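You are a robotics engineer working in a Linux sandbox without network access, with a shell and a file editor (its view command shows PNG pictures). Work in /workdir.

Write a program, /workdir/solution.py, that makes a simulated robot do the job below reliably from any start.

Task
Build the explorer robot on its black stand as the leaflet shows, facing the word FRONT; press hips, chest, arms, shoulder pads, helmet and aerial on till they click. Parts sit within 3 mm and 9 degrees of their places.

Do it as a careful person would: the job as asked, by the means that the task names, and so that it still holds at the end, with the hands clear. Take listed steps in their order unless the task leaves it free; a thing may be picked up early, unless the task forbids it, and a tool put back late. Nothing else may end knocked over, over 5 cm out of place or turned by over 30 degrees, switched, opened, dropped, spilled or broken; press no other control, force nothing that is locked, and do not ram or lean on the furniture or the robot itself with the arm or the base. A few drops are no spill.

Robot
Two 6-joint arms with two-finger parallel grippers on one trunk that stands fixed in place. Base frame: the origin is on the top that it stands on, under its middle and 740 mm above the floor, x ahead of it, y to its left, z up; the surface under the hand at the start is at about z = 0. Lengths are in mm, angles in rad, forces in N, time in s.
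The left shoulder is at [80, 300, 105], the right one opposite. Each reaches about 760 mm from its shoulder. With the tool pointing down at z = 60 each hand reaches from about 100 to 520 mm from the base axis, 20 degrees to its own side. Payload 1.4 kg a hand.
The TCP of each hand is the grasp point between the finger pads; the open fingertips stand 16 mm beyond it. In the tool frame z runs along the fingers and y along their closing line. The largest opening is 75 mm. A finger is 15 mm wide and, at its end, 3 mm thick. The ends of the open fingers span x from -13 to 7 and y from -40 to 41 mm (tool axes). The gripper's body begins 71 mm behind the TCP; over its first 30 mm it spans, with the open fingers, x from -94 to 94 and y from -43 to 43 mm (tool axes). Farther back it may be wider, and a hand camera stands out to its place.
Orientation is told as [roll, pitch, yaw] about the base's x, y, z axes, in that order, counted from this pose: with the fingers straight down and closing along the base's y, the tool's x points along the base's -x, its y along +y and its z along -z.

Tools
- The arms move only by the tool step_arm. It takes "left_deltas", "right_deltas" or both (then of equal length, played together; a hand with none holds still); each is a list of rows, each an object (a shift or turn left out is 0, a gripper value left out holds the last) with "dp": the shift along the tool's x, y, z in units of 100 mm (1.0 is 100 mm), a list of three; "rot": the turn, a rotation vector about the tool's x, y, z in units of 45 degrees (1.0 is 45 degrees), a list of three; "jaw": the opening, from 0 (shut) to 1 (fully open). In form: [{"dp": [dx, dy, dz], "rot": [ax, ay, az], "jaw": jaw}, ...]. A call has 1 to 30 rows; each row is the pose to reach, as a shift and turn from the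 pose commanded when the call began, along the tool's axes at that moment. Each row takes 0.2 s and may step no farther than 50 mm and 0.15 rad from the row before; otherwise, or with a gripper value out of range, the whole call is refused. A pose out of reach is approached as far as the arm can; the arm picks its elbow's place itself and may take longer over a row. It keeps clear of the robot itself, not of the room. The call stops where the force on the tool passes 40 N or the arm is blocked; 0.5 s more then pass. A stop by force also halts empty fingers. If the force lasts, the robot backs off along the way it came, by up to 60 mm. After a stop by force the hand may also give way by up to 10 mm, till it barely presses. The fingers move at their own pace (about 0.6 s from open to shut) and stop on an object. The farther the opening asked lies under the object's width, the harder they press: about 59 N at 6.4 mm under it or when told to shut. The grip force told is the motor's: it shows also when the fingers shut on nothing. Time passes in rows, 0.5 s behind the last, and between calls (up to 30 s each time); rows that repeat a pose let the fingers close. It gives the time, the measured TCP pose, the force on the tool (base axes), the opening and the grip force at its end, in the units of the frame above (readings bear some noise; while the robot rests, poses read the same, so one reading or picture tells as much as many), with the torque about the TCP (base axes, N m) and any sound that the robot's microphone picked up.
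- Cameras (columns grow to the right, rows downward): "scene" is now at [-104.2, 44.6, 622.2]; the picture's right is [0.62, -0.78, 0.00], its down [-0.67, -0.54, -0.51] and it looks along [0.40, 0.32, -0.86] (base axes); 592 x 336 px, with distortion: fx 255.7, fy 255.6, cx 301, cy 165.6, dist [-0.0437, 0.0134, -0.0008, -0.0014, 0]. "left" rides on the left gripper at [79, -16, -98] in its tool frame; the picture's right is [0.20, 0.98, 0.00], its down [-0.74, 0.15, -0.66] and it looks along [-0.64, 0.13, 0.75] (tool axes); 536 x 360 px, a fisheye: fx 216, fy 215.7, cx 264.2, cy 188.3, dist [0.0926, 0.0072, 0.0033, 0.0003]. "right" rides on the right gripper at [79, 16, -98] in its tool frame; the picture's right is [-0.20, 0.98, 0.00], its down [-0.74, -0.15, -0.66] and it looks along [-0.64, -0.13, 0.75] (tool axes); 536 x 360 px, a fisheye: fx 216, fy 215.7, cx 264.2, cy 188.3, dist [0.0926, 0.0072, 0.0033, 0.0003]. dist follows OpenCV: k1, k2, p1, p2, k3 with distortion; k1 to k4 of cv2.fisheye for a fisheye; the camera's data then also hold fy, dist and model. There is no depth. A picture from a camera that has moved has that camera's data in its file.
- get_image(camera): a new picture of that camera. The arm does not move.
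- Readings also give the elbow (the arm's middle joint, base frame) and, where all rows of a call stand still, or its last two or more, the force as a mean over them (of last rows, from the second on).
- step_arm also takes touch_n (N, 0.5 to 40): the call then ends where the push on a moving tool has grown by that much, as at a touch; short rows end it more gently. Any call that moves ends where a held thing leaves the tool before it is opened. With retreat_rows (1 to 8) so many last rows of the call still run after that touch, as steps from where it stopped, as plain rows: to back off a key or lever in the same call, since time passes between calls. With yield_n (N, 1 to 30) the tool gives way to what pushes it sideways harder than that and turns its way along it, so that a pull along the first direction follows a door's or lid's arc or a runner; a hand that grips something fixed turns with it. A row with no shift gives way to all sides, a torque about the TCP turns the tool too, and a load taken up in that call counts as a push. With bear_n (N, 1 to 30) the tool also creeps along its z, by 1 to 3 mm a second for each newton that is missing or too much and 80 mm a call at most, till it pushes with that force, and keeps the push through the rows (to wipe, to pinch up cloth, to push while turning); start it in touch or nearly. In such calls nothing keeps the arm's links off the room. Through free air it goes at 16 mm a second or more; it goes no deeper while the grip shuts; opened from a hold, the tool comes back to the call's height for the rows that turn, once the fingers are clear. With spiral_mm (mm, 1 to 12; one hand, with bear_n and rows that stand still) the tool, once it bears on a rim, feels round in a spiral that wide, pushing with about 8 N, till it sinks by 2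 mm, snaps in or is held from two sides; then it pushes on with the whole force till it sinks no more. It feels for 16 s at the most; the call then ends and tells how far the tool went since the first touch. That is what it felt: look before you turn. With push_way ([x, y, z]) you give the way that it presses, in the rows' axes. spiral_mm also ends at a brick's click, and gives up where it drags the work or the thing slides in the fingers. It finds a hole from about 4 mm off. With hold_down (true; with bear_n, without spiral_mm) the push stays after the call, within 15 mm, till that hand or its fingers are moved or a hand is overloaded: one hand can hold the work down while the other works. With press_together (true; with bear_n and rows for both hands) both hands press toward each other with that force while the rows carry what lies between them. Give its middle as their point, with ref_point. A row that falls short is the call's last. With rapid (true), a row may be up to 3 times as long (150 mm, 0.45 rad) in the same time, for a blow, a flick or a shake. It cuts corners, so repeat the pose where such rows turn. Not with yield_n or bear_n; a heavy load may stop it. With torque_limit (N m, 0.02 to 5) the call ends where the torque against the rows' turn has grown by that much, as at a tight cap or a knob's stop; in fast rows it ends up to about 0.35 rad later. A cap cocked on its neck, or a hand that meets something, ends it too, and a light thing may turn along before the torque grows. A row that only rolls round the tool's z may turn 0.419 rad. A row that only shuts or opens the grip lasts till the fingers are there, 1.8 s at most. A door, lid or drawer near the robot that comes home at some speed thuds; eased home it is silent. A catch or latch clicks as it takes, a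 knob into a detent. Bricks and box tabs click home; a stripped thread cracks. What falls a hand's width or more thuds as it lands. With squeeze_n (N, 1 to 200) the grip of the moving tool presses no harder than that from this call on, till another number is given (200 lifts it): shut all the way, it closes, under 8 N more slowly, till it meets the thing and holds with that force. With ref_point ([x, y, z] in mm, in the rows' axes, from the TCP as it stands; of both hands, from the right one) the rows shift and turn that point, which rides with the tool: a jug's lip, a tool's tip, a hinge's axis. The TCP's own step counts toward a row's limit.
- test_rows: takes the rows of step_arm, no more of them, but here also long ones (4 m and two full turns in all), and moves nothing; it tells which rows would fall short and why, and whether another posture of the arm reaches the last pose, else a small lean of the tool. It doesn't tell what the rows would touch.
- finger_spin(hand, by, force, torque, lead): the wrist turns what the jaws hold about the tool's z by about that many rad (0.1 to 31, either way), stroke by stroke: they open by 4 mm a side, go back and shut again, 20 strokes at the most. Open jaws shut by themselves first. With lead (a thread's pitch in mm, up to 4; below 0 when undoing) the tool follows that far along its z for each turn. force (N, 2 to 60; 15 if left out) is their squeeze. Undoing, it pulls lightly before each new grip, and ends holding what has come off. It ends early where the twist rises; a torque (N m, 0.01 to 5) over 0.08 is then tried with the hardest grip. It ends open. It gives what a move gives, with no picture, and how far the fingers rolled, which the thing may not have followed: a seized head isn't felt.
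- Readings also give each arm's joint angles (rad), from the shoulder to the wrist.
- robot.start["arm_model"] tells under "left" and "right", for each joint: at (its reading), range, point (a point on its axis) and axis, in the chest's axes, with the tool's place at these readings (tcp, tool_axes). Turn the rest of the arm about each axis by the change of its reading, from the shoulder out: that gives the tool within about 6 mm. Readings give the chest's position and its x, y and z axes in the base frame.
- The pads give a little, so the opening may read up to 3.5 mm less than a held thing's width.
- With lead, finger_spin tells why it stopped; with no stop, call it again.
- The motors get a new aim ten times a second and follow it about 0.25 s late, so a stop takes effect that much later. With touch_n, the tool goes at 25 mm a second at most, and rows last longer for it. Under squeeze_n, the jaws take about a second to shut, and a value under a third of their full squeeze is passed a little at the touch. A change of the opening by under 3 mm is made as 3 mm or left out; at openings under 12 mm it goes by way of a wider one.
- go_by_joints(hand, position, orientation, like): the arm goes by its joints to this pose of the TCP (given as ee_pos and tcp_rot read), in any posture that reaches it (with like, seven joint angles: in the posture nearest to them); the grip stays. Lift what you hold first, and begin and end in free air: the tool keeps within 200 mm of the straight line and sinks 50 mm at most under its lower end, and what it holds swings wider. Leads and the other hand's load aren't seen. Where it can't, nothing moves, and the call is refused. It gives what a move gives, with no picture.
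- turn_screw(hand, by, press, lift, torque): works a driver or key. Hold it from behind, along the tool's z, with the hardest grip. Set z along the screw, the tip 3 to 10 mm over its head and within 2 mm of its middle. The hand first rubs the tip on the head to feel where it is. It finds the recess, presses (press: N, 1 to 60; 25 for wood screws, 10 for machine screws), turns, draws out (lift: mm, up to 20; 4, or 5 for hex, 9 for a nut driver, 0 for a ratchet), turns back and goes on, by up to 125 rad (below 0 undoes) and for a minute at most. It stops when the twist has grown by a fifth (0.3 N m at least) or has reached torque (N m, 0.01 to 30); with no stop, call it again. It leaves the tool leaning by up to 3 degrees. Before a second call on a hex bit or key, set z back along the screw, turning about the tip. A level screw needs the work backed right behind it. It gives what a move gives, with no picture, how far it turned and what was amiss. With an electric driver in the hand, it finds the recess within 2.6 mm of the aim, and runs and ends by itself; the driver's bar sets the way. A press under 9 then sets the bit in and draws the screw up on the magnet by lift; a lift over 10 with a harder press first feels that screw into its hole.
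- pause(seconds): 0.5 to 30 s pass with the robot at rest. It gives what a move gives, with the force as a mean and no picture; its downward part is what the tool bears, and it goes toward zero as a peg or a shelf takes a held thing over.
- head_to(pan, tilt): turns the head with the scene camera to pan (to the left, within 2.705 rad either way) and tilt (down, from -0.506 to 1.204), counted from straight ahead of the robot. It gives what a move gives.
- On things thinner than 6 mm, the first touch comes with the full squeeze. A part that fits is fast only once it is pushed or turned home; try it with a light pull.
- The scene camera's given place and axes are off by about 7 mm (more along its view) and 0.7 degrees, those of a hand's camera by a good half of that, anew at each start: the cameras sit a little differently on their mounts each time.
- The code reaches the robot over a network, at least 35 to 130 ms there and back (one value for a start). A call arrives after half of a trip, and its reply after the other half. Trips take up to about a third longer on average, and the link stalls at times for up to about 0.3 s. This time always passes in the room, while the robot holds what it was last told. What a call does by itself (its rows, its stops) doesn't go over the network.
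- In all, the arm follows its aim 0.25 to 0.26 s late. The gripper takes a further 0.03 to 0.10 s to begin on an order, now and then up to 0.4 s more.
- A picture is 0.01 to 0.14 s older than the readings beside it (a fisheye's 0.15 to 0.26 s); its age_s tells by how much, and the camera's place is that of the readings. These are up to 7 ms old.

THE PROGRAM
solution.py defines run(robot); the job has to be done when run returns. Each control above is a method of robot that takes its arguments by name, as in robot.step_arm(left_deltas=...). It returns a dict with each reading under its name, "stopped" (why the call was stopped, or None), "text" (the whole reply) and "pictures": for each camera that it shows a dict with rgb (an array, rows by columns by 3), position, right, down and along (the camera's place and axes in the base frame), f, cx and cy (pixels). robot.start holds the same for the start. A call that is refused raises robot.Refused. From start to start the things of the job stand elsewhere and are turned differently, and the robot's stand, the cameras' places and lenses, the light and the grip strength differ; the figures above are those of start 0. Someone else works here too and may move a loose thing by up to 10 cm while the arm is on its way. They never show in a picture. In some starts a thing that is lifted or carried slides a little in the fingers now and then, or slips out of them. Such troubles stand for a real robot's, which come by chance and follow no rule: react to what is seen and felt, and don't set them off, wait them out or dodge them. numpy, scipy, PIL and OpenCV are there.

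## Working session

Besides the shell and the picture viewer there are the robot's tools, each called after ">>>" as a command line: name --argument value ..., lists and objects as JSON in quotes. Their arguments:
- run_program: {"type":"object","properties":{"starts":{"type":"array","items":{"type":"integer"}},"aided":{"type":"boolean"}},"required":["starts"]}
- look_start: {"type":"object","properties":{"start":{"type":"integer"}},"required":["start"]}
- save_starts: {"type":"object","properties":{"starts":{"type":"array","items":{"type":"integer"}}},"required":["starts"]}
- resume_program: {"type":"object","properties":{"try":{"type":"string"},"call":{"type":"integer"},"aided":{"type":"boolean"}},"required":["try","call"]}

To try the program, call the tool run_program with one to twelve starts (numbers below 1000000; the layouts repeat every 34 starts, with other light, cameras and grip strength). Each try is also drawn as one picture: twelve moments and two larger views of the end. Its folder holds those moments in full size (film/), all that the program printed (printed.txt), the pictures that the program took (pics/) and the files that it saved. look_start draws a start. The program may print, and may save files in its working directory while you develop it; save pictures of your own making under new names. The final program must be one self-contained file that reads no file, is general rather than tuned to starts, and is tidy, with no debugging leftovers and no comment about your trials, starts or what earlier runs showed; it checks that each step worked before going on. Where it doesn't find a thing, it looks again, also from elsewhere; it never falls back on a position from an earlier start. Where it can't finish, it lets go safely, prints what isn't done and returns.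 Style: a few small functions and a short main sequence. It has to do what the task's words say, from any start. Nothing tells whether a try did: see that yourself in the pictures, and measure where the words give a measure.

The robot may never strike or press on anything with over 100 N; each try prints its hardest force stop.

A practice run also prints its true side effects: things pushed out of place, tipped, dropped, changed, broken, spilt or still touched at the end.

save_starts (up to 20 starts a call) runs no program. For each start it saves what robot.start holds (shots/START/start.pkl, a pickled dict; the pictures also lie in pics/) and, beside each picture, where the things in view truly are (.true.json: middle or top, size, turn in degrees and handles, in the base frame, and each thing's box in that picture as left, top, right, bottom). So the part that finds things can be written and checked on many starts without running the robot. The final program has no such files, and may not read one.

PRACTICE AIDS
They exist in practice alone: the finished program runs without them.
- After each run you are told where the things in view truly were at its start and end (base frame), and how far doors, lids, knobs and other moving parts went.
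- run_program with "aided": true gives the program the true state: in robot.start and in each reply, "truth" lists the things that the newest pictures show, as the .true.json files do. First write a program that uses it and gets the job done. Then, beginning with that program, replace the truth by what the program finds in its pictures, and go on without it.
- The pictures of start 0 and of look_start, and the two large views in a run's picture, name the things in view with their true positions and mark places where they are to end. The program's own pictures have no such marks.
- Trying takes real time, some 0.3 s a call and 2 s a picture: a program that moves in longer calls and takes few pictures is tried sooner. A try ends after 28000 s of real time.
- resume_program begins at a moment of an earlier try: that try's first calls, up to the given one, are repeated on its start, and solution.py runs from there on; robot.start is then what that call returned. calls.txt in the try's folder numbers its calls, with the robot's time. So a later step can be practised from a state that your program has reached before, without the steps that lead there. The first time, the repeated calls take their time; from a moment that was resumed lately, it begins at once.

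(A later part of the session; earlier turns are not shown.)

```bash
cd /workdir; ls; wc -l kin.py cam.py calib.py shapes.py fit.py parts.py scene.py arm.py plan.py bench.py planner.py job.py devrun.py devsol.py; cat job.py
```

```text
__pycache__
arm.py
base.py
bench.py
bodypts.pkl
build.py
calib.py
cam.py
colours.pkl
dev.py
devrun.py
devsol.py
dry0.pkl
dry1.pkl
dry2.pkl
dry3.pkl
dry4.pkl
dry5.pkl
dry6.pkl
dry7.pkl
ed.py
exp.py
ffit.py
fit.py
g6.pkl
idx.py
job.py
job_021.py
job_old.py
kin.py
kin0.py
kin_old.py
lg.py
look.py
m_aerial.pkl
m_backpack.pkl
m_boot.pkl
m_chest.pkl
m_finger.pkl
m_flag.pkl
m_helmet.pkl
m_hip.pkl
m_lantern.pkl
m_larm.pkl
m_pad.pkl
m_rack.pkl
m_rarm.pkl
m_shin.pkl
m_stand.pkl
m_tank.pkl
m_thigh.pkl
m_waist.pkl
mfit.py
mods.py
mont.py
off.py
parts.py
pics
plan.py
planner.py
planner_old.py
posed_006_start1.pkl
posed_012_start0.pkl
posed_012_start2.pkl
pr.sh
runs
scene.py
shapes.py
shots
show.py
sm.sh
snd.py
solution.py
st.py
start0
sv0.pkl
sv1.pkl
sv2.pkl
sv3.pkl
sv4.pkl
sv5.pkl
sv6.pkl
sv7.pkl
t1.py
t10.py
t11.py
t12.py
t13.py
t14.py
t15.py
t16.py
t2.py
t20.py
t21.py
t22.py
t23.py
t24.py
t25.py
t26.py
t27.py
t28.py
t29.py
t3.py
t30.py
t31.py
t32.py
t33.py
t34.py
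t35.py
t36.py
t37.py
t38.py
t39.py
t4.py
t40.py
t41.py
t42.py
t43.py
t44.py
t45.py
t46.py
t47.py
t48.py
t49.py
t5.py
t50.py
t51.py
t52.py
t53.py
t54.py
t55.py
t56.py
t57.py
t58.py
t59.py
t6.py
t60.py
t61.py
t62.py
t63.py
t64.py
t65.py
t66.py
t67.py
t68.py
t69.py
t7.py
t70.py
t8.py
t9.py
util.py
v
why.py
zoom.py
zoom2.py
   140 kin.py
   109 cam.py
    89 calib.py
   106 shapes.py
   113 fit.py
   128 parts.py
   201 scene.py
   216 arm.py
   111 plan.py
   150 bench.py
   192 planner.py
   374 job.py
    66 devrun.py
     3 devsol.py
  1998 total
from planner import *

class Handler(Planner):
    """Picking parts up, putting them down, and bringing them within easy reach."""

    def measure(self, thing, span=6):
        """Fits a thing that stands about where it is thought to, or has tipped over there, in a new picture; tells if it is there."""
        pic, was = self.look(), thing.pose
        others = self.near(thing, [pic])
        views = [View(pic, others)]
        quality = settle_any_way(thing, views, others, span)
        if quality < .16 and self.on_table(thing):
            twin, better = match([thing.kind], thing.middle, views, others, 12, True)
            note("  other rest", quality, better, twin and twin.pose[2, :3])
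            if better > max(1.6 * quality, .12):
                thing.pose, quality = twin.pose, better
        note("  seen", thing.kind.name, quality, difference(thing.pose, was) * [1, 1, 1, 57, 57, 57])
        if thing.kind.round:
            thing.pose = thing.pose @ pose(rz(rotvec(inv(thing.pose) @ was)[2]))
        thing.pose = thing.pose if quality > .025 else was
        return quality > .025

    def approach(self, thing, planner):
        """Brings the open hand before a thing and measures it from there, till the plan holds for where it truly is."""
        for _ in range(3):
            plan, was = planner(), thing.pose
            if not plan:
                raise Trouble(f"there is no way to grip the {thing.kind.name}")
            note("  plan", plan.cost, "w", plan.width, "lean", np.degrees(np.arctan2(-plan.before[2, 0], -plan.before[2, 2])))
            self.doing = [was @ plan.first]
            self.travel(plan.before, plan.opening)
            if not self.measure(thing) or self.stale:
                raise Trouble(f"the {thing.kind.name} or a part near it is not where it was")
            if np.abs(difference(thing.pose, was) / [5, 5, 5, .15, .15, .15]).max() < 1:
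                return plan
        raise Trouble(f"the {thing.kind.name} cannot be measured")

    def grip(self, thing, planner):
        arm, plan = self.arm, self.approach(thing, planner)
        self.doing = [thing.pose @ plan.first, plan.goal @ plan.last]
        arm.slide(self.doing[0])
        arm.jaw(plan.width - 7)
        if not arm.holds() or abs(arm.width + 1 - plan.width) > 3.5:
            raise Trouble(f"the grip on the {thing.kind.name} is wrong")
        pic = self.look()
        was, y = thing.pose, unit(pic.tool[:3, 1] * [1, 1, 0])
        info, ahead = thing.freedom.copy(), np.cross(y, Z)
        info[:3, :3] += 8 * np.outer(ahead, ahead)
        thing.pose = pose(p=y * ((pic.tool - was @ plan.first)[:3, 3] @ y)) @ was
        thing.pose, share, _ = refine(thing.shape, thing.pose, [pic], info, self.near(thing, [pic]))
        self.held, self.in_hand = thing, inv(pic.tool) @ thing.pose @ plan.first @ inv(plan.last)
        note("  gripped", arm.width - plan.width, "share", share, "in hand", difference(self.in_hand, inv(plan.last)) * [1, 1, 1, 57, 57, 57])
        return plan

    def lift(self):
        self.arm.rise(45 if self.held.pose[2, 3] > 2 and self.held.upright else 25)

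    def fit_held(self, pic):
        """Measures anew where the held part lies in the hand; it may have slid down or swung between the fingers.

        How far off it is cannot be seen well, so that stays as it was gripped."""
        shape, T = self.held.shape, pic.tool @ self.in_hand
        self.held.pose, others, hinge = T, self.near(self.held, [pic]), pic.tool[:3, 1]
        grip, ray = inv(self.in_hand)[:3, 3], unit(pic.tool[:3, 3] - pic.pose[:3, 3])
        firm = np.diag([1, 1, 1, 1e5, 1e5, 1e5])
        firm[:3, :3] += 200 * np.outer(ray, ray)
        loose = firm.copy()
        loose[3:, 3:] -= (1e5 - 50) * np.outer(hinge, hinge)
        U, share, _ = refine(shape, T, [pic], firm, others, grip)
        V = search(shape, T, [pic], np.array([np.r_[np.cross(ray, hinge), 0 * Z], np.r_[0 * Z, hinge]]), (10, .25), others, pic.tool[:3, 3], 12)
        V, better, _ = refine(shape, V, [pic], loose, others, grip)
        if better > 1.3 * share:
            note("  SLID", share, better, difference(V, T) * [1, 1, 1, 57, 57, 57])
            U, share = V, better
        self.held.pose, self.in_hand = U, inv(pic.tool) @ U
        pic.blockers = pic.blockers + [(shape, U)]
        if share < .08:
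            raise Trouble(f"the {self.held.kind.name} has shifted in the hand")
        return share

    def let_go(self, T, opening):
        arm, thing = self.arm, self.held
        thing.pose, self.held = T, None
        arm.send([arm.aim] * 2, opening)
        self.draw_back(thing)

    def draw_back(self, *touched):
        arm = self.arm
        for need in (1.4, 0, -2):
            out = way_out(arm, arm.tool(), arm.width, self.obstacles(*touched * (need < 1)), need)
            if out is not None:
                return arm.slide(out)
        arm.follow(np.linspace(arm.q, way_clear(arm, self.obstacles()), 6)[1:])

    def put_down(self, goal, opening, rest):
        self.arm.slide(lifted(goal, -1.5) @ inv(self.in_hand), 4)
        self.let_go(rest, opening)

    def move(self, thing, goal, rest):
        plan = self.grip(thing, lambda: self.plan_move(thing, goal))
        self.lift()
        self.travel(lifted(goal, 18) @ inv(self.in_hand))
        self.fit_held(self.look())
        self.put_down(goal, plan.ending, rest)
        if not self.measure(thing):
            raise Trouble(f"the {thing.kind.name} does not stand where it was put")

    def set_aside(self):
        """Puts the held part down wherever that is easiest."""
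        thing, G = self.held, inv(self.in_hand)
        places = self.places(thing) or self.places(Thing(thing.kind, pose(rx(1))))
        for k in np.argsort(comfort(self.arm, np.reshape(places, (-1, 4, 4)) @ G))[:60]:
            access = self.access(thing, places[k], G, self.arm.width)
            if access:
                self.travel(lifted(places[k], 18) @ G)
                return self.put_down(places[k], access[1], places[k])
        raise Trouble(f"there is no place for the {thing.kind.name}")

    def inspect(self, thing):
        """Finds a thing anew from near by; gives it as it now is."""
        kind, was = thing.kind, set(self.things) - {thing}
        self.take_stock(self.look_at(thing.middle), True, [thing])
        found = [t for t in self.all(kind) if t not in was]
        if not found:
            raise Trouble(f"the {kind.name} is not where it was")
        return found[0]

    def drag(self, thing):
        """Draws a thing nearer by a pinch, and finds it again."""
        arm, thing = self.arm, self.inspect(thing)
        plan = self.pinch(thing, 25)
        if not plan:
            raise Trouble(f"the {thing.kind.name} is out of reach")
        first, last = self.doing = thing.pose @ plan.first, thing.pose @ plan.last
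        self.travel(plan.before, plan.opening)
        self.look()
        if self.stale:
            raise Trouble(f"the {thing.kind.name} or a part near it is not where it was")
        arm.slide(first, 6)
        arm.jaw(0)
        note("  pinch", thing.kind.name, plan.cost, "tilt", first[2, 1], "tip z", apply(first, FINGERTIP)[2], plan.width, arm.width, "by", np.linalg.norm((last - first)[:3, 3]),
             "miss", apply(arm.tool(), FINGERTIP) - apply(first, FINGERTIP))
        if arm.holds():
            arm.slide(lifted(last, 5))
            arm.slide(last)
            thing.pose = last @ inv(plan.first)
        else:
            arm.shunned.append(first)
        arm.jaw(plan.opening)
        self.draw_back(thing)
        self.inspect(thing)

    def look_at(self, place):
        """Two pictures of a place, from the left and from the right."""
        (azimuth, radius), pics = self.bearing(place), []
        for side in (-1, 1):
            for _ in range(200):
                shift, back, up, lean = self.dice.uniform((3, 10, 20, 0), (14, 130, 140, 45))
                T = self.arm.cal.trunk() @ about_base(azimuth + side * shift, max(radius - back, 130), place[2] + up, lean)
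                q = self.arm.joints(T)
                if (margin(q) > .05 and q[2] > .4 and unit(apply(inv(T @ LENS), place))[2] > .85
                        and clearance(self.arm, q, OPEN, self.obstacles(), far=26) > 25):
                    self.travel(T, OPEN)
                    pics.append(self.look())
                    break
        return pics

    def fetch(self, thing, limit=120, depth=0):
        """One move that helps to get a thing to a handy place: its own, or that of a part in the way. Tells if there was one."""
        plan = self.way_to(thing)
        blocker = None if plan or depth > 2 else self.blocker(thing)
        if blocker and self.fetch(blocker, depth=depth + 1):
            return True
        plan = plan or self.way_to(thing, 25)
        if plan and plan.goal is None:
            self.drag(thing)
        elif plan and (plan := self.plan_regrasp(thing, limit)):
            self.move(thing, plan.goal, plan.rest)
        return bool(plan)

    def look_ahead(self):
        """Once the legs are on, fetches the far parts before the growing figure stands in the arm's way."""
        step = len(self.built)
        for kind, *_ in STEPS[step + 1:] if step > 5 else ():
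            for _ in range(8):
                far = [t for t in self.loose() if t.kind is kind and self.radius(t) > 470 and (
                    self.turn_of(t) > 9 and (step > 8 or self.way_to(t, 10)) or not self.imagined(step + 1, t, True).way_to(t, 10))]
                if not (far and self.fetch(far[0])):
                    break

class Job(Handler):
    """Mounting the parts, step by step."""

    def level(self, seat):
        """Where the held part's mouth is, from its place on the figure."""
        return apply(inv(seat.at()) @ self.arm.tool() @ self.in_hand, seat.kind.mouth) - seat.kind.mouth

    def sight(self, seat):
        """Measures the held part and the part that takes it in one picture."""
        support, pic = seat.support, self.look()
        share = self.fit_held(pic)
        was = support.pose
        support.pose, share2, _ = refine(support.shape, was, [pic], np.diag([10, 10, 30, 1e7, 1e7, 1e3]), self.near(support, [pic]))
        support.pose[2, 3] = was[2, 3]
        note("  S", share, share2, difference(support.pose, was)[[0, 1, 5]] * [1, 1, 57], "at", self.level(seat) - [0, 0, seat.entry],
             "rot", rotvec(inv(seat.at()) @ self.arm.tool() @ self.in_hand) * 57)
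        if share2 < .05:
            support.pose = was
            raise Trouble(f"the {support.kind.name} is not where it was")

    def engage(self, seat, ahead, aside):
        """Sets the held part down just short of its place and slides it outward till it drops in. Tells if it did."""
        arm, kind, entry, out = self.arm, seat.kind, seat.entry, self.arm.outward()
        side, sunk = np.cross(Z, out), lambda: entry - self.level(seat)[2]
        start = lambda: pose(p=(ahead - 3) * out + aside * side) @ seat.at(entry) @ kind.lean
        arm.slide(lifted(start(), 6) @ inv(self.in_hand), 5)
        self.sight(seat)
        point = apply(self.in_hand, kind.mouth)
        landing = apply(start(), kind.mouth) - apply(arm.tool(), point)
        arm.steer(point, landing + np.vstack([np.linspace(3 * Z, -5 * Z, 5), np.linspace(0 * out, 7.5 * out, 13) - 6.5 * Z]))
        first = self.level(seat) - [0, 0, entry]
        arm.steer(point, np.outer(np.sin(np.arange(1, 9) * np.pi / 3), 2 * side) - np.linspace(3 * Z, min(9, entry + 1 - sunk()) * Z, 8))
        note("  engaged", first, self.level(seat) - [0, 0, entry], np.array(arm.reply["left_wrist_force"]))
        if sunk() > 4:
            self.sight(seat)
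        return sunk() > 4

    def thread(self, seat):
        """Carries the held part to its peg or hole and gets it started there."""
        self.lift()
        self.travel(seat.at(seat.entry + 20) @ seat.kind.lean @ inv(self.in_hand))
        self.sight(seat)
        for ahead, aside in (0, 0), (0, 0), (0, -1.3), (0, 1.3), (-3, 0), (3, 0), (0, -2.5), (0, 2.5):
            if self.engage(seat, ahead, aside):
                return
            self.arm.rise(seat.entry + 8 - self.level(seat)[2], 4)
        raise Trouble(f"the {seat.kind.name} does not find its place")

    def press(self, seat):
        """Presses the held part down, harder and harder, till it clicks.

        A push on a shoulder aims between the legs, also while it eases, so as not to lever the hips off."""
        arm, aside = self.arm, np.sign(seat.offset[0])
        base, point = arm.aim.copy(), apply(self.in_hand, seat.kind.mouth)
        for force in (10, 14, 17, 20, 22, 24, 26, 29, 32, 36, 39, 42) if aside else (12, 38, 44) if seat.kind in (HIPS, CHEST) else (10, 16, 22, 26, 30, 36):
            inward = -min(.45 * force, 10.5) * aside * seat.at()[:3, 0]
            arm.push(base, point, inward - force * Z)
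            if self.clicked():
                break
        note("  press", force, self.level(seat), np.array(arm.reply["left_wrist_force"]), arm.snaps, arm.pops, "rot", rotvec(inv(seat.at()) @ self.arm.tool() @ self.in_hand) * 57)
        arm.push(base, point, .8 * inward - 7 * Z)
        arm.send([base] * 2)

    def clicked(self):
        """Whether a click has been heard in the present step, if one is due."""
        return not self.seat().click or self.arm.snaps > self.snaps_before

    def unclicked(self):
        """How many joints, up to that of the present step, are not heard to be home."""
        return max(0, sum(step[-1] for step in STEPS[:len(self.built) + 1]) - self.arm.snaps + self.arm.pops)

    def mount(self, thing, seat):
        arm, started = self.arm, seat.height_of(thing) is not None
        plan = self.grip(thing, lambda: self.plan_mount(thing, seat))
        if not started:
            self.thread(seat)
        top = min(self.level(seat)[2], seat.entry - 7)
        for height in np.linspace(top, plan.ending, int(abs(top - plan.ending) / 40) + 2)[1:]:
            arm.slide(pose(p=-.8 * arm.outward()) @ seat.at(height) @ inv(self.in_hand), 6)
            note("  down", self.level(seat), np.array(arm.reply["left_wrist_force"]), "rot", rotvec(inv(seat.at()) @ self.arm.tool() @ self.in_hand) * 57)
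        if seat.click:
            self.press(seat)
        self.let_go(seat.at(), plan.width + 8)
        self.check(thing, seat)

    def check(self, thing, seat):
        """Looks whether a part sits in its place; if so, the step is done."""
        pic = self.look()
        others = self.near(thing, [pic])
        T = search(thing.shape, seat.at(), [pic], np.eye(6)[[2]], [12], others, steps=12)
        T, share, _ = refine(thing.shape, T, [pic], np.diag([3, 3, .1, 1e4, 1e4, 30]), others)
        off = difference(T, seat.at())
        note("  mounted", share, off * [1, 1, 1, 57, 57, 57])
        low = off[2] < 2.5 + 2 * (seat.click + self.unclicked())
        thing.pose = seat.at(0 if low else off[2]) @ pose(rz(off[5] * (not thing.kind.round)))
        if share < .08 or not low or not self.clicked():
            raise Trouble(f"the {thing.kind.name} is not home")
        self.built.append(thing)

    def build(self):
        """Mounts the next part, fetching it first if it cannot be mounted from where it is."""
        self.look_ahead()
        for limit in (12, 16, 16, 20, 30, 30, 30, 30):
            seat = self.seat()
            parts = [t for t in self.loose() if t.kind is seat.kind]
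            started = [t for t in parts if seat.height_of(t) is not None]
            options = [(self.plan_mount(t, seat, 30), t) for t in started or parts]
            if not options:
                raise Trouble(f"no {seat.kind.name} is to be seen")
            plan, thing = min(options, key=lambda o: o[0].cost if o[0] else 99 - o[1].upright)
            if plan and (started or plan.cost < limit or not self.fetch(thing, 2 * plan.cost)):
                return self.mount(thing, seat)
            if not plan and (started or not self.fetch(thing)):
                break
        raise Trouble(f"the {seat.kind.name} cannot be brought to its place")

    def free_hand(self):
        """Puts down what the hand holds, and takes the hand away from things."""
        arm, thing = self.arm, self.held
        if thing and arm.holds():
            thing.pose = arm.tool() @ self.in_hand
            if self.seat().height_of(thing) is None:
                arm.rise(20)
                return self.set_aside()
            return self.let_go(thing.pose, arm.width + 9)
        if thing:
            self.things.remove(thing)
            self.held = None
        if clearance(arm, arm.q, arm.width, self.obstacles(), far=16) < 15:
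            arm.jaw(max(arm.opening, arm.width + 12))
            self.draw_back(*self.loose())

    def recover(self):
        """Frees the hand and looks at everything anew, the place of the next part too."""
        self.free_hand()
        if not self.all(STAND):
            self.survey([])
        if not self.all(STAND):
            raise Trouble("the stand is not to be seen")
        seat = self.seat()
        self.survey(self.look_at(apply(seat.at(seat.entry / 2), seat.kind.shape.middle)))
        for thing in self.all(seat.kind):
            if thing not in self.built and (seat.height_of(thing) or 9) < 2.5 and self.clicked():
                thing.pose = seat.at()
                return self.built.append(thing)

    def complete(self, step):
        """Does one step of the leaflet, trying again after any trouble. Tells whether it is done."""
        self.snaps_before, self.arm.shunned = self.arm.snaps, []
        for attempt in range(10):
            try:
                self.doing = []
                if attempt or self.stale or self.missing():
                    self.recover()
                if len(self.built) == step:
                    self.build()
                return True
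            except Trouble as trouble:
                print(f"step {step + 1}: {trouble}")
                self.arm.shunned += self.doing
        return False

    def leave(self):
        """Lets go, takes the hand well clear, and tells what is not done."""
        for place in SURVEY[[7, 0, 6]]:
            with suppress(Trouble):
                self.free_hand()
                self.travel(self.arm.cal.trunk() @ about_base(*place), OPEN)
                break
        undone = [step[0].name for step in STEPS[len(self.built):]]
        if undone:
            print("not mounted:", ", ".join(undone))
        elif self.unclicked():
            print("not done: a joint has come apart and has not been heard to click again")
        else:
            print("the explorer robot is built")

def run(robot):
    job = Job(robot)
    job.first_survey()
    for step in range(len(STEPS)):
        if not job.complete(step):
            break
    job.leave()
```

```bash
cd /workdir; cat arm.py; cat planner.py
```

```text
from scene import *

STIFFNESS = np.array([90, 90, 90, 10, 10, 10]) * 1e3
OPEN = 75.0

class Trouble(Exception):
    """A step went wrong in a way that calls for a fresh look."""

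def friction(q):
    """How far each joint trails its command; it grows with the weight that the joint bears."""
    return np.array([.0035, .001, .002, .009, .009, .01]) + np.abs(weight_lever(q)) * [0, 4.6e-5, 4.4e-5, 7e-5, 7e-5, 0]

def between(A, B, step=8.0):
    """Poses on the straight way from A (left out) to B."""
    d = difference(B, A)
    n = int(max(np.linalg.norm(d[:3]) / step, np.linalg.norm(d[3:]) * 150 / step)) + 1
    return [shifted(A, d * k / n) for k in range(1, n + 1)]

def raised(q, height):
    """Joint angles with the tool brought up to a height, leaning as it must."""
    goal = np.r_[fk(q)[:2, 3], height]
    for _ in range(12 if height > fk(q)[2, 3] else 0):
        J, e = jac(q), goal - fk(q)[:3, 3]
        free = np.diag(np.clip(np.minimum(q - LIMITS[:, 0], LIMITS[:, 1] - q) * 4 - .3, .01, 1))
        A = np.vstack([J[:3], J[3:] * 40]) @ free
        d = free @ np.linalg.solve(A.T @ A + 300 * np.eye(6), A.T @ np.r_[e * 40 / max(40, np.linalg.norm(e)), 0, 0, 0])
        q = np.clip(q + d, LIMITS[:, 0] + .05, LIMITS[:, 1] - .05)
    return q

class Arm:
    """The left arm: moves in joint space with its friction allowed for, and knows from the mat where it truly is."""

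    def __init__(self, robot):
        self.robot, self.mat, self.fix = robot, None, np.eye(4)
        self.snaps, self.pops, self.shunned = 0, 0, []
        self.read(robot.start)
        self.cal = Calibration(inv(read_pose(robot.start)) @ Picture(robot.start["pictures"]["left"]).told)
        self.opening, self.side, self.sag = OPEN, np.zeros(6), np.array([0, 0, .005, -.002, 0, 0])
        self.take_over()

    def listen(self, reply):
        """Counts the clicks of joints that go home, and the pops of those that come apart."""
        heard = reply.get("heard") or ""
        self.snaps, self.pops = self.snaps + heard.count("snap"), self.pops + heard.count("pop")
        return reply

    def read(self, reply):
        self.reply, self.q, self.width = self.listen(reply), ik(read_pose(reply)), reply["left_width"]
        if np.isnan(self.q).any():
            self.q = np.delete(reply["left_joint angles"], 2)

    def take_over(self):
        """Makes the present pose the commanded one, so that later rows count from a known pose."""
        self.aim = self.q.copy()
        T = fk(self.aim)
        with suppress(self.robot.Refused):
            self.read(self.robot.go_by_joints(hand="left", position=T[:3, 3].tolist(),
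                                              orientation=Rot.from_matrix(T[:3, :3] @ DOWN).as_euler("xyz").tolist()))

    def send(self, aims, opening=None, **how):
        """Commands joint angles, one row each."""
        rows = [self.aim]
        for aim in aims:
            aim, last = np.clip(aim, LIMITS[:, 0] + .003, LIMITS[:, 1] - .003), rows[-1]
            for n in range(1, 99):
                poses = [fk(last + (aim - last) * k / n) for k in range(n + 1)]
                steps = np.array([difference(a, b) for a, b in zip(poses, poses[1:])])
                if np.linalg.norm(steps[:, :3], axis=1).max() < 48 and np.linalg.norm(steps[:, 3:], axis=1).max() < .145:
                    break
            rows += [last + (aim - last) * k / n for k in range(1, n + 1)]
        self.opening = self.opening if opening is None else float(np.clip(opening, 0, OPEN))
        for first in range(1, len(rows), 30):
            part = rows[first:first + 30]
            deltas = [inv(fk(self.aim)) @ fk(q) for q in part]
            self.read(self.robot.step_arm(left_deltas=[
                {"dp": (D[:3, 3] / 100).tolist(), "rot": (rotvec(D) * 4 / np.pi).tolist(), "jaw": self.opening / OPEN} for D in deltas], **how))
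            self.aim = part[-1]
            why = self.reply["stopped"] or ("reach" in self.reply["text"] and "a pose was out of reach")
            if why:
                self.take_over()
                raise Trouble(why)

    def follow(self, path, opening=None, rest=2, driven=1):
        """Runs through joint angles, the command of each driven joint ahead of it by the friction."""
        aims, last = [], self.q
        for q in path:
            self.side = np.clip(self.side + (q - last) / .002, -1, 1)
            aims.append(q + self.side * friction(q) * driven - self.sag); last = q
        self.send(aims + aims[-1:] * rest, opening)

    def tool(self, q=None):
        return self.fix @ self.cal.tool(self.q if q is None else q, self.side * .01)

    def joints(self, T):
        return self.cal.joints(inv(self.fix) @ T, self.side * .01)

    def slide(self, T, step=8.0, **how):
        """Moves the tool straight to T."""
        path = [self.joints(U) for U in between(self.tool(), T, step)]
        if min(margin(q) for q in path) <= 0:
            raise Trouble("a straight move is out of reach")
        self.follow(path, **how)

    def creep(self, T):
        """Moves the tool straight to T, and then drives on each joint that its friction has kept short of there."""
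        self.slide(T, 6)
        for _ in range(3):
            if np.linalg.norm((self.tool() - T) @ [*FINGERTIP, 1]) < 2:
                return
            short = np.clip(self.joints(T) - self.q, -.03, .03)
            way = np.sign(short) * (np.abs(short) > .001)
            self.send([self.aim + short + way * np.maximum(0, .6 * friction(self.q) - way * (self.aim - self.slack()))] * 3)

    def strays(self):
        """Whether the arm, in free air, stands farther from its command than friction explains."""
        return self.q[2] > .55 and (np.abs(self.slack() - self.aim) - friction(self.q)).max() > .03

    def rise(self, height, step=8.0):
        """Lifts the tool straight up; where the arm cannot do so, it leans as it must."""
        T = lifted(self.tool(), height)
        if margin(self.joints(T)) > .02 and self.joints(T)[2] > .36:
            return self.slide(T, step)
        self.follow([raised(self.q, fk(self.q)[2, 3] + height * k / 4) for k in range(1, 5)])

    def slack(self):
        """The command under which every joint stays where it is, in the middle of its friction."""
        return self.q - self.sag

    def steer(self, point, shifts):
        """Carries a point of the tool through small shifts, by the shoulder and two wrist joints alone."""
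        driven = np.array([0, 1, 0, 1, 1, 0])
        J = self.cal.trunk()[:3, :3] @ jac(self.q, point)[:3] * driven
        self.follow(self.q + np.array(shifts) @ np.linalg.pinv(J).T, driven=driven)

    def outward(self):
        """The level direction from the arm's base to its hand."""
        return unit((self.tool()[:3, 3] - apply(self.cal.trunk(), BASE)) * [1, 1, 0])

    def push(self, base, point, force):
        """Commands the arm beyond base by as much as it takes to bear on a point with this force."""
        self.send([base + jac(self.q, point)[:3].T @ (force @ self.cal.trunk()[:3, :3]) / STIFFNESS] * 2)

    def jaw(self, opening, squeeze=200):
        self.send([self.slack()] * (2 if squeeze > 50 else 10), opening, squeeze_n=squeeze)

    def dislike(self, poses):
        """A cost for tool poses like those that have just gone wrong."""
        return sum((4 * np.exp(-(((poses - T) * [6, 6, 6, .03]) ** 2).sum((1, 2)) / 4) for T in self.shunned), np.zeros(len(poses)))

    def holds(self):
        return self.reply["left_gripper_force"] > 15 and self.width > self.opening + 1.5

    def snap(self):
        """A picture with the arm's state."""
        pic = Picture(self.listen(self.robot.get_image(camera="left"))["pictures"]["left"])
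        pic.q, pic.push, pic.width, pic.grid = self.q, self.side * .01, self.width, None
        return pic

    def expect(self, pic):
        return self.cal.camera(pic.q, self.cal.terms(pic.q, pic.push))[0]

    def set_pose(self, pic, C):
        pic.pose, pic.tool = C, C @ inv(self.cal.mount())
        pic.blockers = [(gripper(round(pic.width) + 1), pic.tool)]
        tint(pic, self.mat_colour)

    def calibrate(self, pics):
        """Learns the arm's errors from a round of pictures, the surest first. Gives those whose pose the grid told."""
        seed = max(pics, key=lambda pic: len(ridges(pic)[0]))
        self.mat = find_mat(seed, self.expect(seed))
        self.mat_colour = np.median(np.vstack([pic.rgb[matmask(pic) > 0] for pic in pics]), 0)
        left, done = list(pics), []
        while left:
            for pic in left:
                pic.grid = pic.grid or grid_pose(pic, self.expect(pic), self.mat)
            options = [(unwrap(self.cal, pic, self.mat), pic) for pic in left if pic.grid and (done or pic is seed)]
            options = [(lead, C, pic) for (C, misfit, lead), pic in options if misfit < 100]
            if not options:
                break
            _, C, pic = max(options, key=lambda o: o[0])
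            pic.pose = C
            self.cal.learn(pic.q, pic.push, C, pic.grid[1])
            left.remove(pic); done.append(pic)
        self.fit_fingers(pics)
        for pic in done:
            self.set_pose(pic, pic.pose)
        return done

    def look(self):
        """A picture whose pose is taken from the mat's grid where that shows, which also improves the calibration."""
        pic = self.snap()
        C = self.expect(pic)
        pic.grid = grid_pose(pic, C, self.mat)
        if pic.grid:
            U, misfit, lead = unwrap(self.cal, pic, self.mat)
            pic.info = misfit, lead
            if misfit < 150 and lead > 15:
                cov = pic.grid[1]
                C = shifted(U, cov @ np.linalg.solve(cov + 4 * NOISE, difference(C, U)))
                self.cal.learn(pic.q, pic.push, U, cov)
        self.set_pose(pic, C)
        self.fix = pic.tool @ inv(self.cal.tool(pic.q, pic.push))
        return pic

    def fit_fingers(self, pics):
        """Finds where the camera truly sits on the hand from the fingers in its pictures."""
        views = []
        for pic in pics:
            view = copy.copy(pic); view.pose, view.blockers, view.tints = self.cal.mount0, (), None
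            view.own = Shape(*finger_solids(max(pic.width, .1), 4)); views.append(view)
        T = np.eye(4)
        for span in (12, 4):
            T = search(views[0].own, T, views, np.eye(6)[:3], [span] * 3)
        T, share, _ = refine(views[0].own, T, views, np.diag([.01] * 3 + [3e5] * 3))
        self.cal.pin_mount(inv(T) @ self.cal.mount0)
        return share
from bench import *

Plan = namedtuple("Plan", "cost first last width opening before ending goal rest")

def cheapest_chain(costs, tilts):
    """Costs are by pose (the start, the end, then any places on the table) and grasp. Gives the cost of the best way
    from start to end, and its pairs of pose and grasp. If there are places, it leads over one to three of them.

    Places come in groups of tilts: a thing that is let go at any of them drops back into the first."""
    to_go, layers, ways = costs[1], [], []
    for _ in range(3 if len(costs) > 2 else 1):
        if len(costs) > 2:
            leaving = np.repeat(costs[2::tilts] + to_go, tilts, 0)
            arriving = costs[2:] + leaving.min(1)[:, None] + 10 + 4 * (np.arange(len(leaving)) % tilts > 0)[:, None]
            layers.insert(0, (arriving.argmin(0), leaving.argmin(1)))
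            to_go = arriving.min(0)
        k = (costs[0] + to_go).argmin()
        total, way = costs[0, k] + to_go[k], [(0, k)]
        for place_of, grasp_from in layers:
            n = place_of[k]
            way += [(n + 2, k), (n - n % tilts + 2, grasp_from[n])]
            k = grasp_from[n]
        ways.append((total, way + [(1, k)]))
    return min(ways)

def pinch_quality(filling):
    """For the points that fill a part, in the tool's frame: how unsure a pinch is, and the middle and width of what it catches.

    It is sure where the fingers touch the part well behind their tips, and right opposite each other."""
    caught = filling[(np.abs(filling[:, 0] - 1) < 5) & (np.abs(filling[:, 2] + 2) < 16)]
    if len(caught) < 25:
        return np.inf, 0, 0
    low, high = caught.min(0), caught.max(0)
    one, other = caught[caught[:, 1] < low[1] + 1.8], caught[caught[:, 1] > high[1] - 1.8]
    shallow = sum(max(0, side[:, 2].min() - 4) for side in (one, other))
    skew = np.linalg.norm((one.mean(0) - other.mean(0))[::2]) / (high[1] - low[1] + 5)
    return shallow + 8 * skew + max(0, 9 - (high - low)[0]), (low + high)[1] / 2, (high - low)[1]

class Planner(Bench):
    """Chooses grasps, and places on the table where a part can be gripped anew."""

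    def access(self, thing, at, G, width):
        """How the open hand gets at a thing that stands at a pose: cost, opening and the pose that it comes from."""
        others, T = self.obstacles(thing), at @ G
        q = self.arm.joints(T)
        for extra, need, cost in ((26, 5, 0), (16, 3, 1), (10, 1.5, 4)):
            opening = min(width + extra, OPEN)
            if margin(q) > .04 and clearance(self.arm, q, opening, others, floor=need + 1.5, far=need + .1) > need:
                before = way_out(self.arm, T, opening, others + [(thing.shape, at)], 1.4)
                if before is not None:
                    return cost, opening, before

    def release(self, thing, seat, G, width):
        """How far above its seat a part held thus has to be let go: cost and height."""
        others = self.obstacles(thing)
        free = lambda h: min(clearance(self.arm, self.arm.joints(seat.at(h) @ G), w, others, far=6) for w in (width, width + 8))
        poses = [seat.at() @ G, seat.at(seat.entry + 20) @ G, seat.at(seat.entry + 20) @ seat.kind.lean @ G]
        if comfort(self.arm, np.array(poses)).max() == np.inf or free(seat.entry) < 2:
            return None
        for height in range(0, 1 if seat.click else min(53, int(seat.entry) - 6), 4):
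            gap = free(height)
            if gap > (4 if height > 8 else 1.5) and way_out(self.arm, seat.at(height) @ G, width + 8, others, 1.4) is not None:
                return height / 15 + (6 - gap), height

    def choose(self, thing, end, finish, limit, places=(), tilts=1):
        """The first move of the best way that brings a thing to the pose end, where finish(G, width) has to agree to the grasp."""
        holds, spins, poses = grasps(thing.kind), thing.kind.spins, [thing.pose, end, *places]
        plain = np.array([g.G for g in holds])
        costs = np.array([[comfort(self.arm, T @ S @ plain) for S in spins] for T in poses], np.float32)
        costs += [g.drawback / 2 for g in holds]
        costs[1] *= 2 if places else 1
        least, found = costs.min(1), {}
        while len(found) < 4000:
            total, way = cheapest_chain(least, tilts)
            way = [(n, costs[n, :, k].argmin(), k) for n, k in way]
            unchecked = [link for link in way[-1:] + way if link not in found]
            if total > limit:
                return None
            if not unchecked:
                (_, i, k), (n, j, _) = way[:2]
                return Plan(total, spins[i] @ plain[k], spins[j] @ plain[k], holds[k].width, *found[way[0]][1:], found[way[1]][1],
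                            poses[n], poses[way[2][0] if places else n])
            n, i, k = link = unchecked[0]
            G, width = spins[i] @ plain[k], holds[k].width
            found[link] = holds[k].fits and (finish(G, width) if n == 1 else self.access(thing, poses[n], G, width))
            costs[link if holds[k].fits else (..., k)] += found[link][0] - (1 if places else .2) if found[link] else np.inf
            least[:, k] = costs[:, :, k].min(1)

    def plan_mount(self, thing, seat, limit=50):
        return self.choose(thing, seat.at(seat.entry), lambda G, width: self.release(thing, seat, G, width), limit)

    def plan_move(self, thing, goal):
        return self.choose(thing, goal, lambda G, width: self.access(thing, goal, G, width), 50)

    def plan_regrasp(self, thing, limit=120):
        """The move to a place on the table from which the thing will be easier to mount."""
        later, places = self.imagined(self.turn_of(thing), thing), self.places(thing)
        seat = later.seat()
        task = thing, seat.at(seat.entry), lambda G, width: later.release(thing, seat, G, width), limit
        plan = places and self.choose(*task, places)
        if plan or thing.upright or not places:
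            return plan
        across = [unit(np.cross(Z, T[:3, 3] - BASE)) for T in places]
        return self.choose(*task, [U for T, axis in zip(places, across) for U in (T, thing.kind.tilted(T, axis), thing.kind.tilted(T, -axis))], 3)

    def spots(self, thing):
        """A few free places in front of the arm, the roomiest and handiest first."""
        trunk, found, spots = self.arm.cal.trunk(), [], []
        for radius, azimuth in itertools.product(range(170, 460, 35), range(-45, 44, 8)):
            p = apply(trunk, about_base(azimuth, radius, 0, 0)[:3, 3]) * [1, 1, 0]
            column = p + [[0, 0, z] for z in (5, 30, 60, 120, 160)]
            room = min(shape.gap(T, column).min() for shape, T in self.obstacles(thing)) - thing.shape.radius
            if room > 8:
                found.append((min(room, 60) / 15 - abs(radius - 270) / 60 - abs(azimuth) / 20, tuple(p)))
        for _, spot in sorted(found, reverse=True):
            if all(np.linalg.norm(np.subtract(spot, other)) > 60 for other in spots):
                spots.append(spot)
        return spots[:4]

    def places(self, thing):
        """Poses in which the thing could be set down; one that stands is kept standing."""
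        kind, spots = thing.kind, self.spots(thing)
        rests = [T for T, lean in kind.rests if (lean > .15 if T[2, 2] > .99 else lean > .11 and not thing.upright)][:8]
        return [pose(rz(yaw), spot) @ pose(p=-apply(T, kind.shape.middle) * [1, 1, 0]) @ T for spot in spots for T in rests
                for yaw in np.radians(np.arange(0, 360 / (kind.turns if T[2, 2] > .99 else 1), 20))]

    def imagined(self, steps, thing, alone=False):
        """The bench as it will be when so many steps are done; if alone, without loose parts but this thing."""
        twin = copy.copy(self)
        twin.things, twin.built = list(self.things), list(self.built)
        while len(twin.built) < steps:
            part = Thing(twin.seat().kind, twin.seat().at())
            used = [t for t in twin.loose() if t.kind is part.kind and t is not thing][:1]
            twin.things = [t for t in twin.things if t not in used] + [part]
            twin.built.append(part)
        twin.things = [t for t in twin.things if not alone or t is thing or t not in twin.loose()]
        return twin

    def turn_of(self, thing):
        return next(k for k in range(len(self.built), len(STEPS)) if STEPS[k][0] is thing.kind)

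    def bearing(self, point):
        """Azimuth (degrees) and distance of a point from the arm's base."""
        x, y, _ = apply(inv(self.arm.cal.trunk()), point) - BASE
        return np.degrees(np.arctan2(y, x)), np.hypot(x, y)

    def radius(self, thing):
        return self.bearing(thing.middle)[1]

    def way_to(self, thing, limit=14):
        """A grasp that lifts the thing, or else a pinch that draws it nearer."""
        return self.choose(thing, thing.pose, lambda G, width: (0, 0), limit) or (self.radius(thing) > 450 and self.pinch(thing, limit))

    def pinches(self, thing):
        """Tool poses, up to the very end of the arm's reach, that catch some of a thing between the fingertips; the surest first."""
        arm, filling, found = self.arm, apply(thing.pose, thing.kind.inside[:3000]), []
        for slant, twist in itertools.product(range(-32, 33, 8), range(-50, 41, 10)):
            heading = self.bearing(thing.middle)[0] + slant
            ahead, left, _ = rz(np.radians(heading)).T
            turns = np.array([tool(heading, lean) @ rz(np.radians(twist)) for lean in range(74, 39, -2)])
            lowest = (turns[:, 2] @ (WRIST.points - FINGERTIP).T).min(1)
            for height, spare in itertools.product(range(8, min(int(filling[:, 2].max()), 40), 3), (3, 10)):
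                R = turns[np.argmax(lowest + height > spare)]
                poses = np.array([pose(R, thing.middle * [1, 1, 0] + height * Z - R @ FINGERTIP)] * 18)
                poses[:, :3, 3] += np.outer(range(12, -24, -2), ahead)
                for T in poses[ik(inv(arm.cal.trunk()) @ poses)[:, 2] - arm.cal.x[2] > .38][:1]:
                    for aside in (-15, -10, -5, 0, 5, 10, 15) if thing.kind is AERIAL else (0,):
                        U = pose(p=aside * left) @ T
                        cost, middle, width = pinch_quality(apply(inv(U), filling))
                        cost += width / 4 * abs(R[2, 1]) + abs(slant) / 20 + (10 - spare) / 5 + max(0, abs(middle) - 3)
                        found += [(cost + arm.dislike(U[None])[0], U @ pose(p=middle * Y), width)] * int(cost < 30)
        return sorted(found, key=lambda option: option[0])

    def pinch(self, thing, limit):
        """The best free pinch; the plan's last pose is where the tool draws the thing to."""
        arm = self.arm
        free = lambda q, opening, others, need: margin(q) > .05 and clearance(arm, q, opening, others, far=need + .1, floor=need - 2) > need
        for cost, T, width in self.pinches(thing):
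            if cost < limit and width < OPEN - 20 and free(arm.joints(T), width + 20, self.obstacles(), 2):
                way = between(T, pose(p=-140 * unit(T[:3, 2] * [1, 1, 0])) @ T, 14.1)
                way = list(itertools.takewhile(lambda U: free(arm.joints(lifted(U, 2)), width + 20, self.obstacles(thing), 4), way))
                before = way_out(arm, T, width + 20, self.obstacles(), 2)
                if before is not None and len(way) > 4:
                    return Plan(cost, inv(thing.pose) @ T, inv(thing.pose) @ way[-2], width, width + 20, before, None, None, None)

    def blocker(self, thing):
        """The nearest loose part that keeps the hand from a thing."""
        plan = self.imagined(len(self.built), thing, True).way_to(thing, 25)
        poses = [thing.pose @ plan.first, thing.pose @ plan.last, plan.before] if plan else []
        blockers = [t for t in self.loose() if t is not thing
                    and any(clearance(self.arm, self.arm.joints(T), plan.opening, [(t.shape, t.pose)], floor=20) < 6 for T in poses)]
        return min(blockers, key=self.radius, default=None)
```

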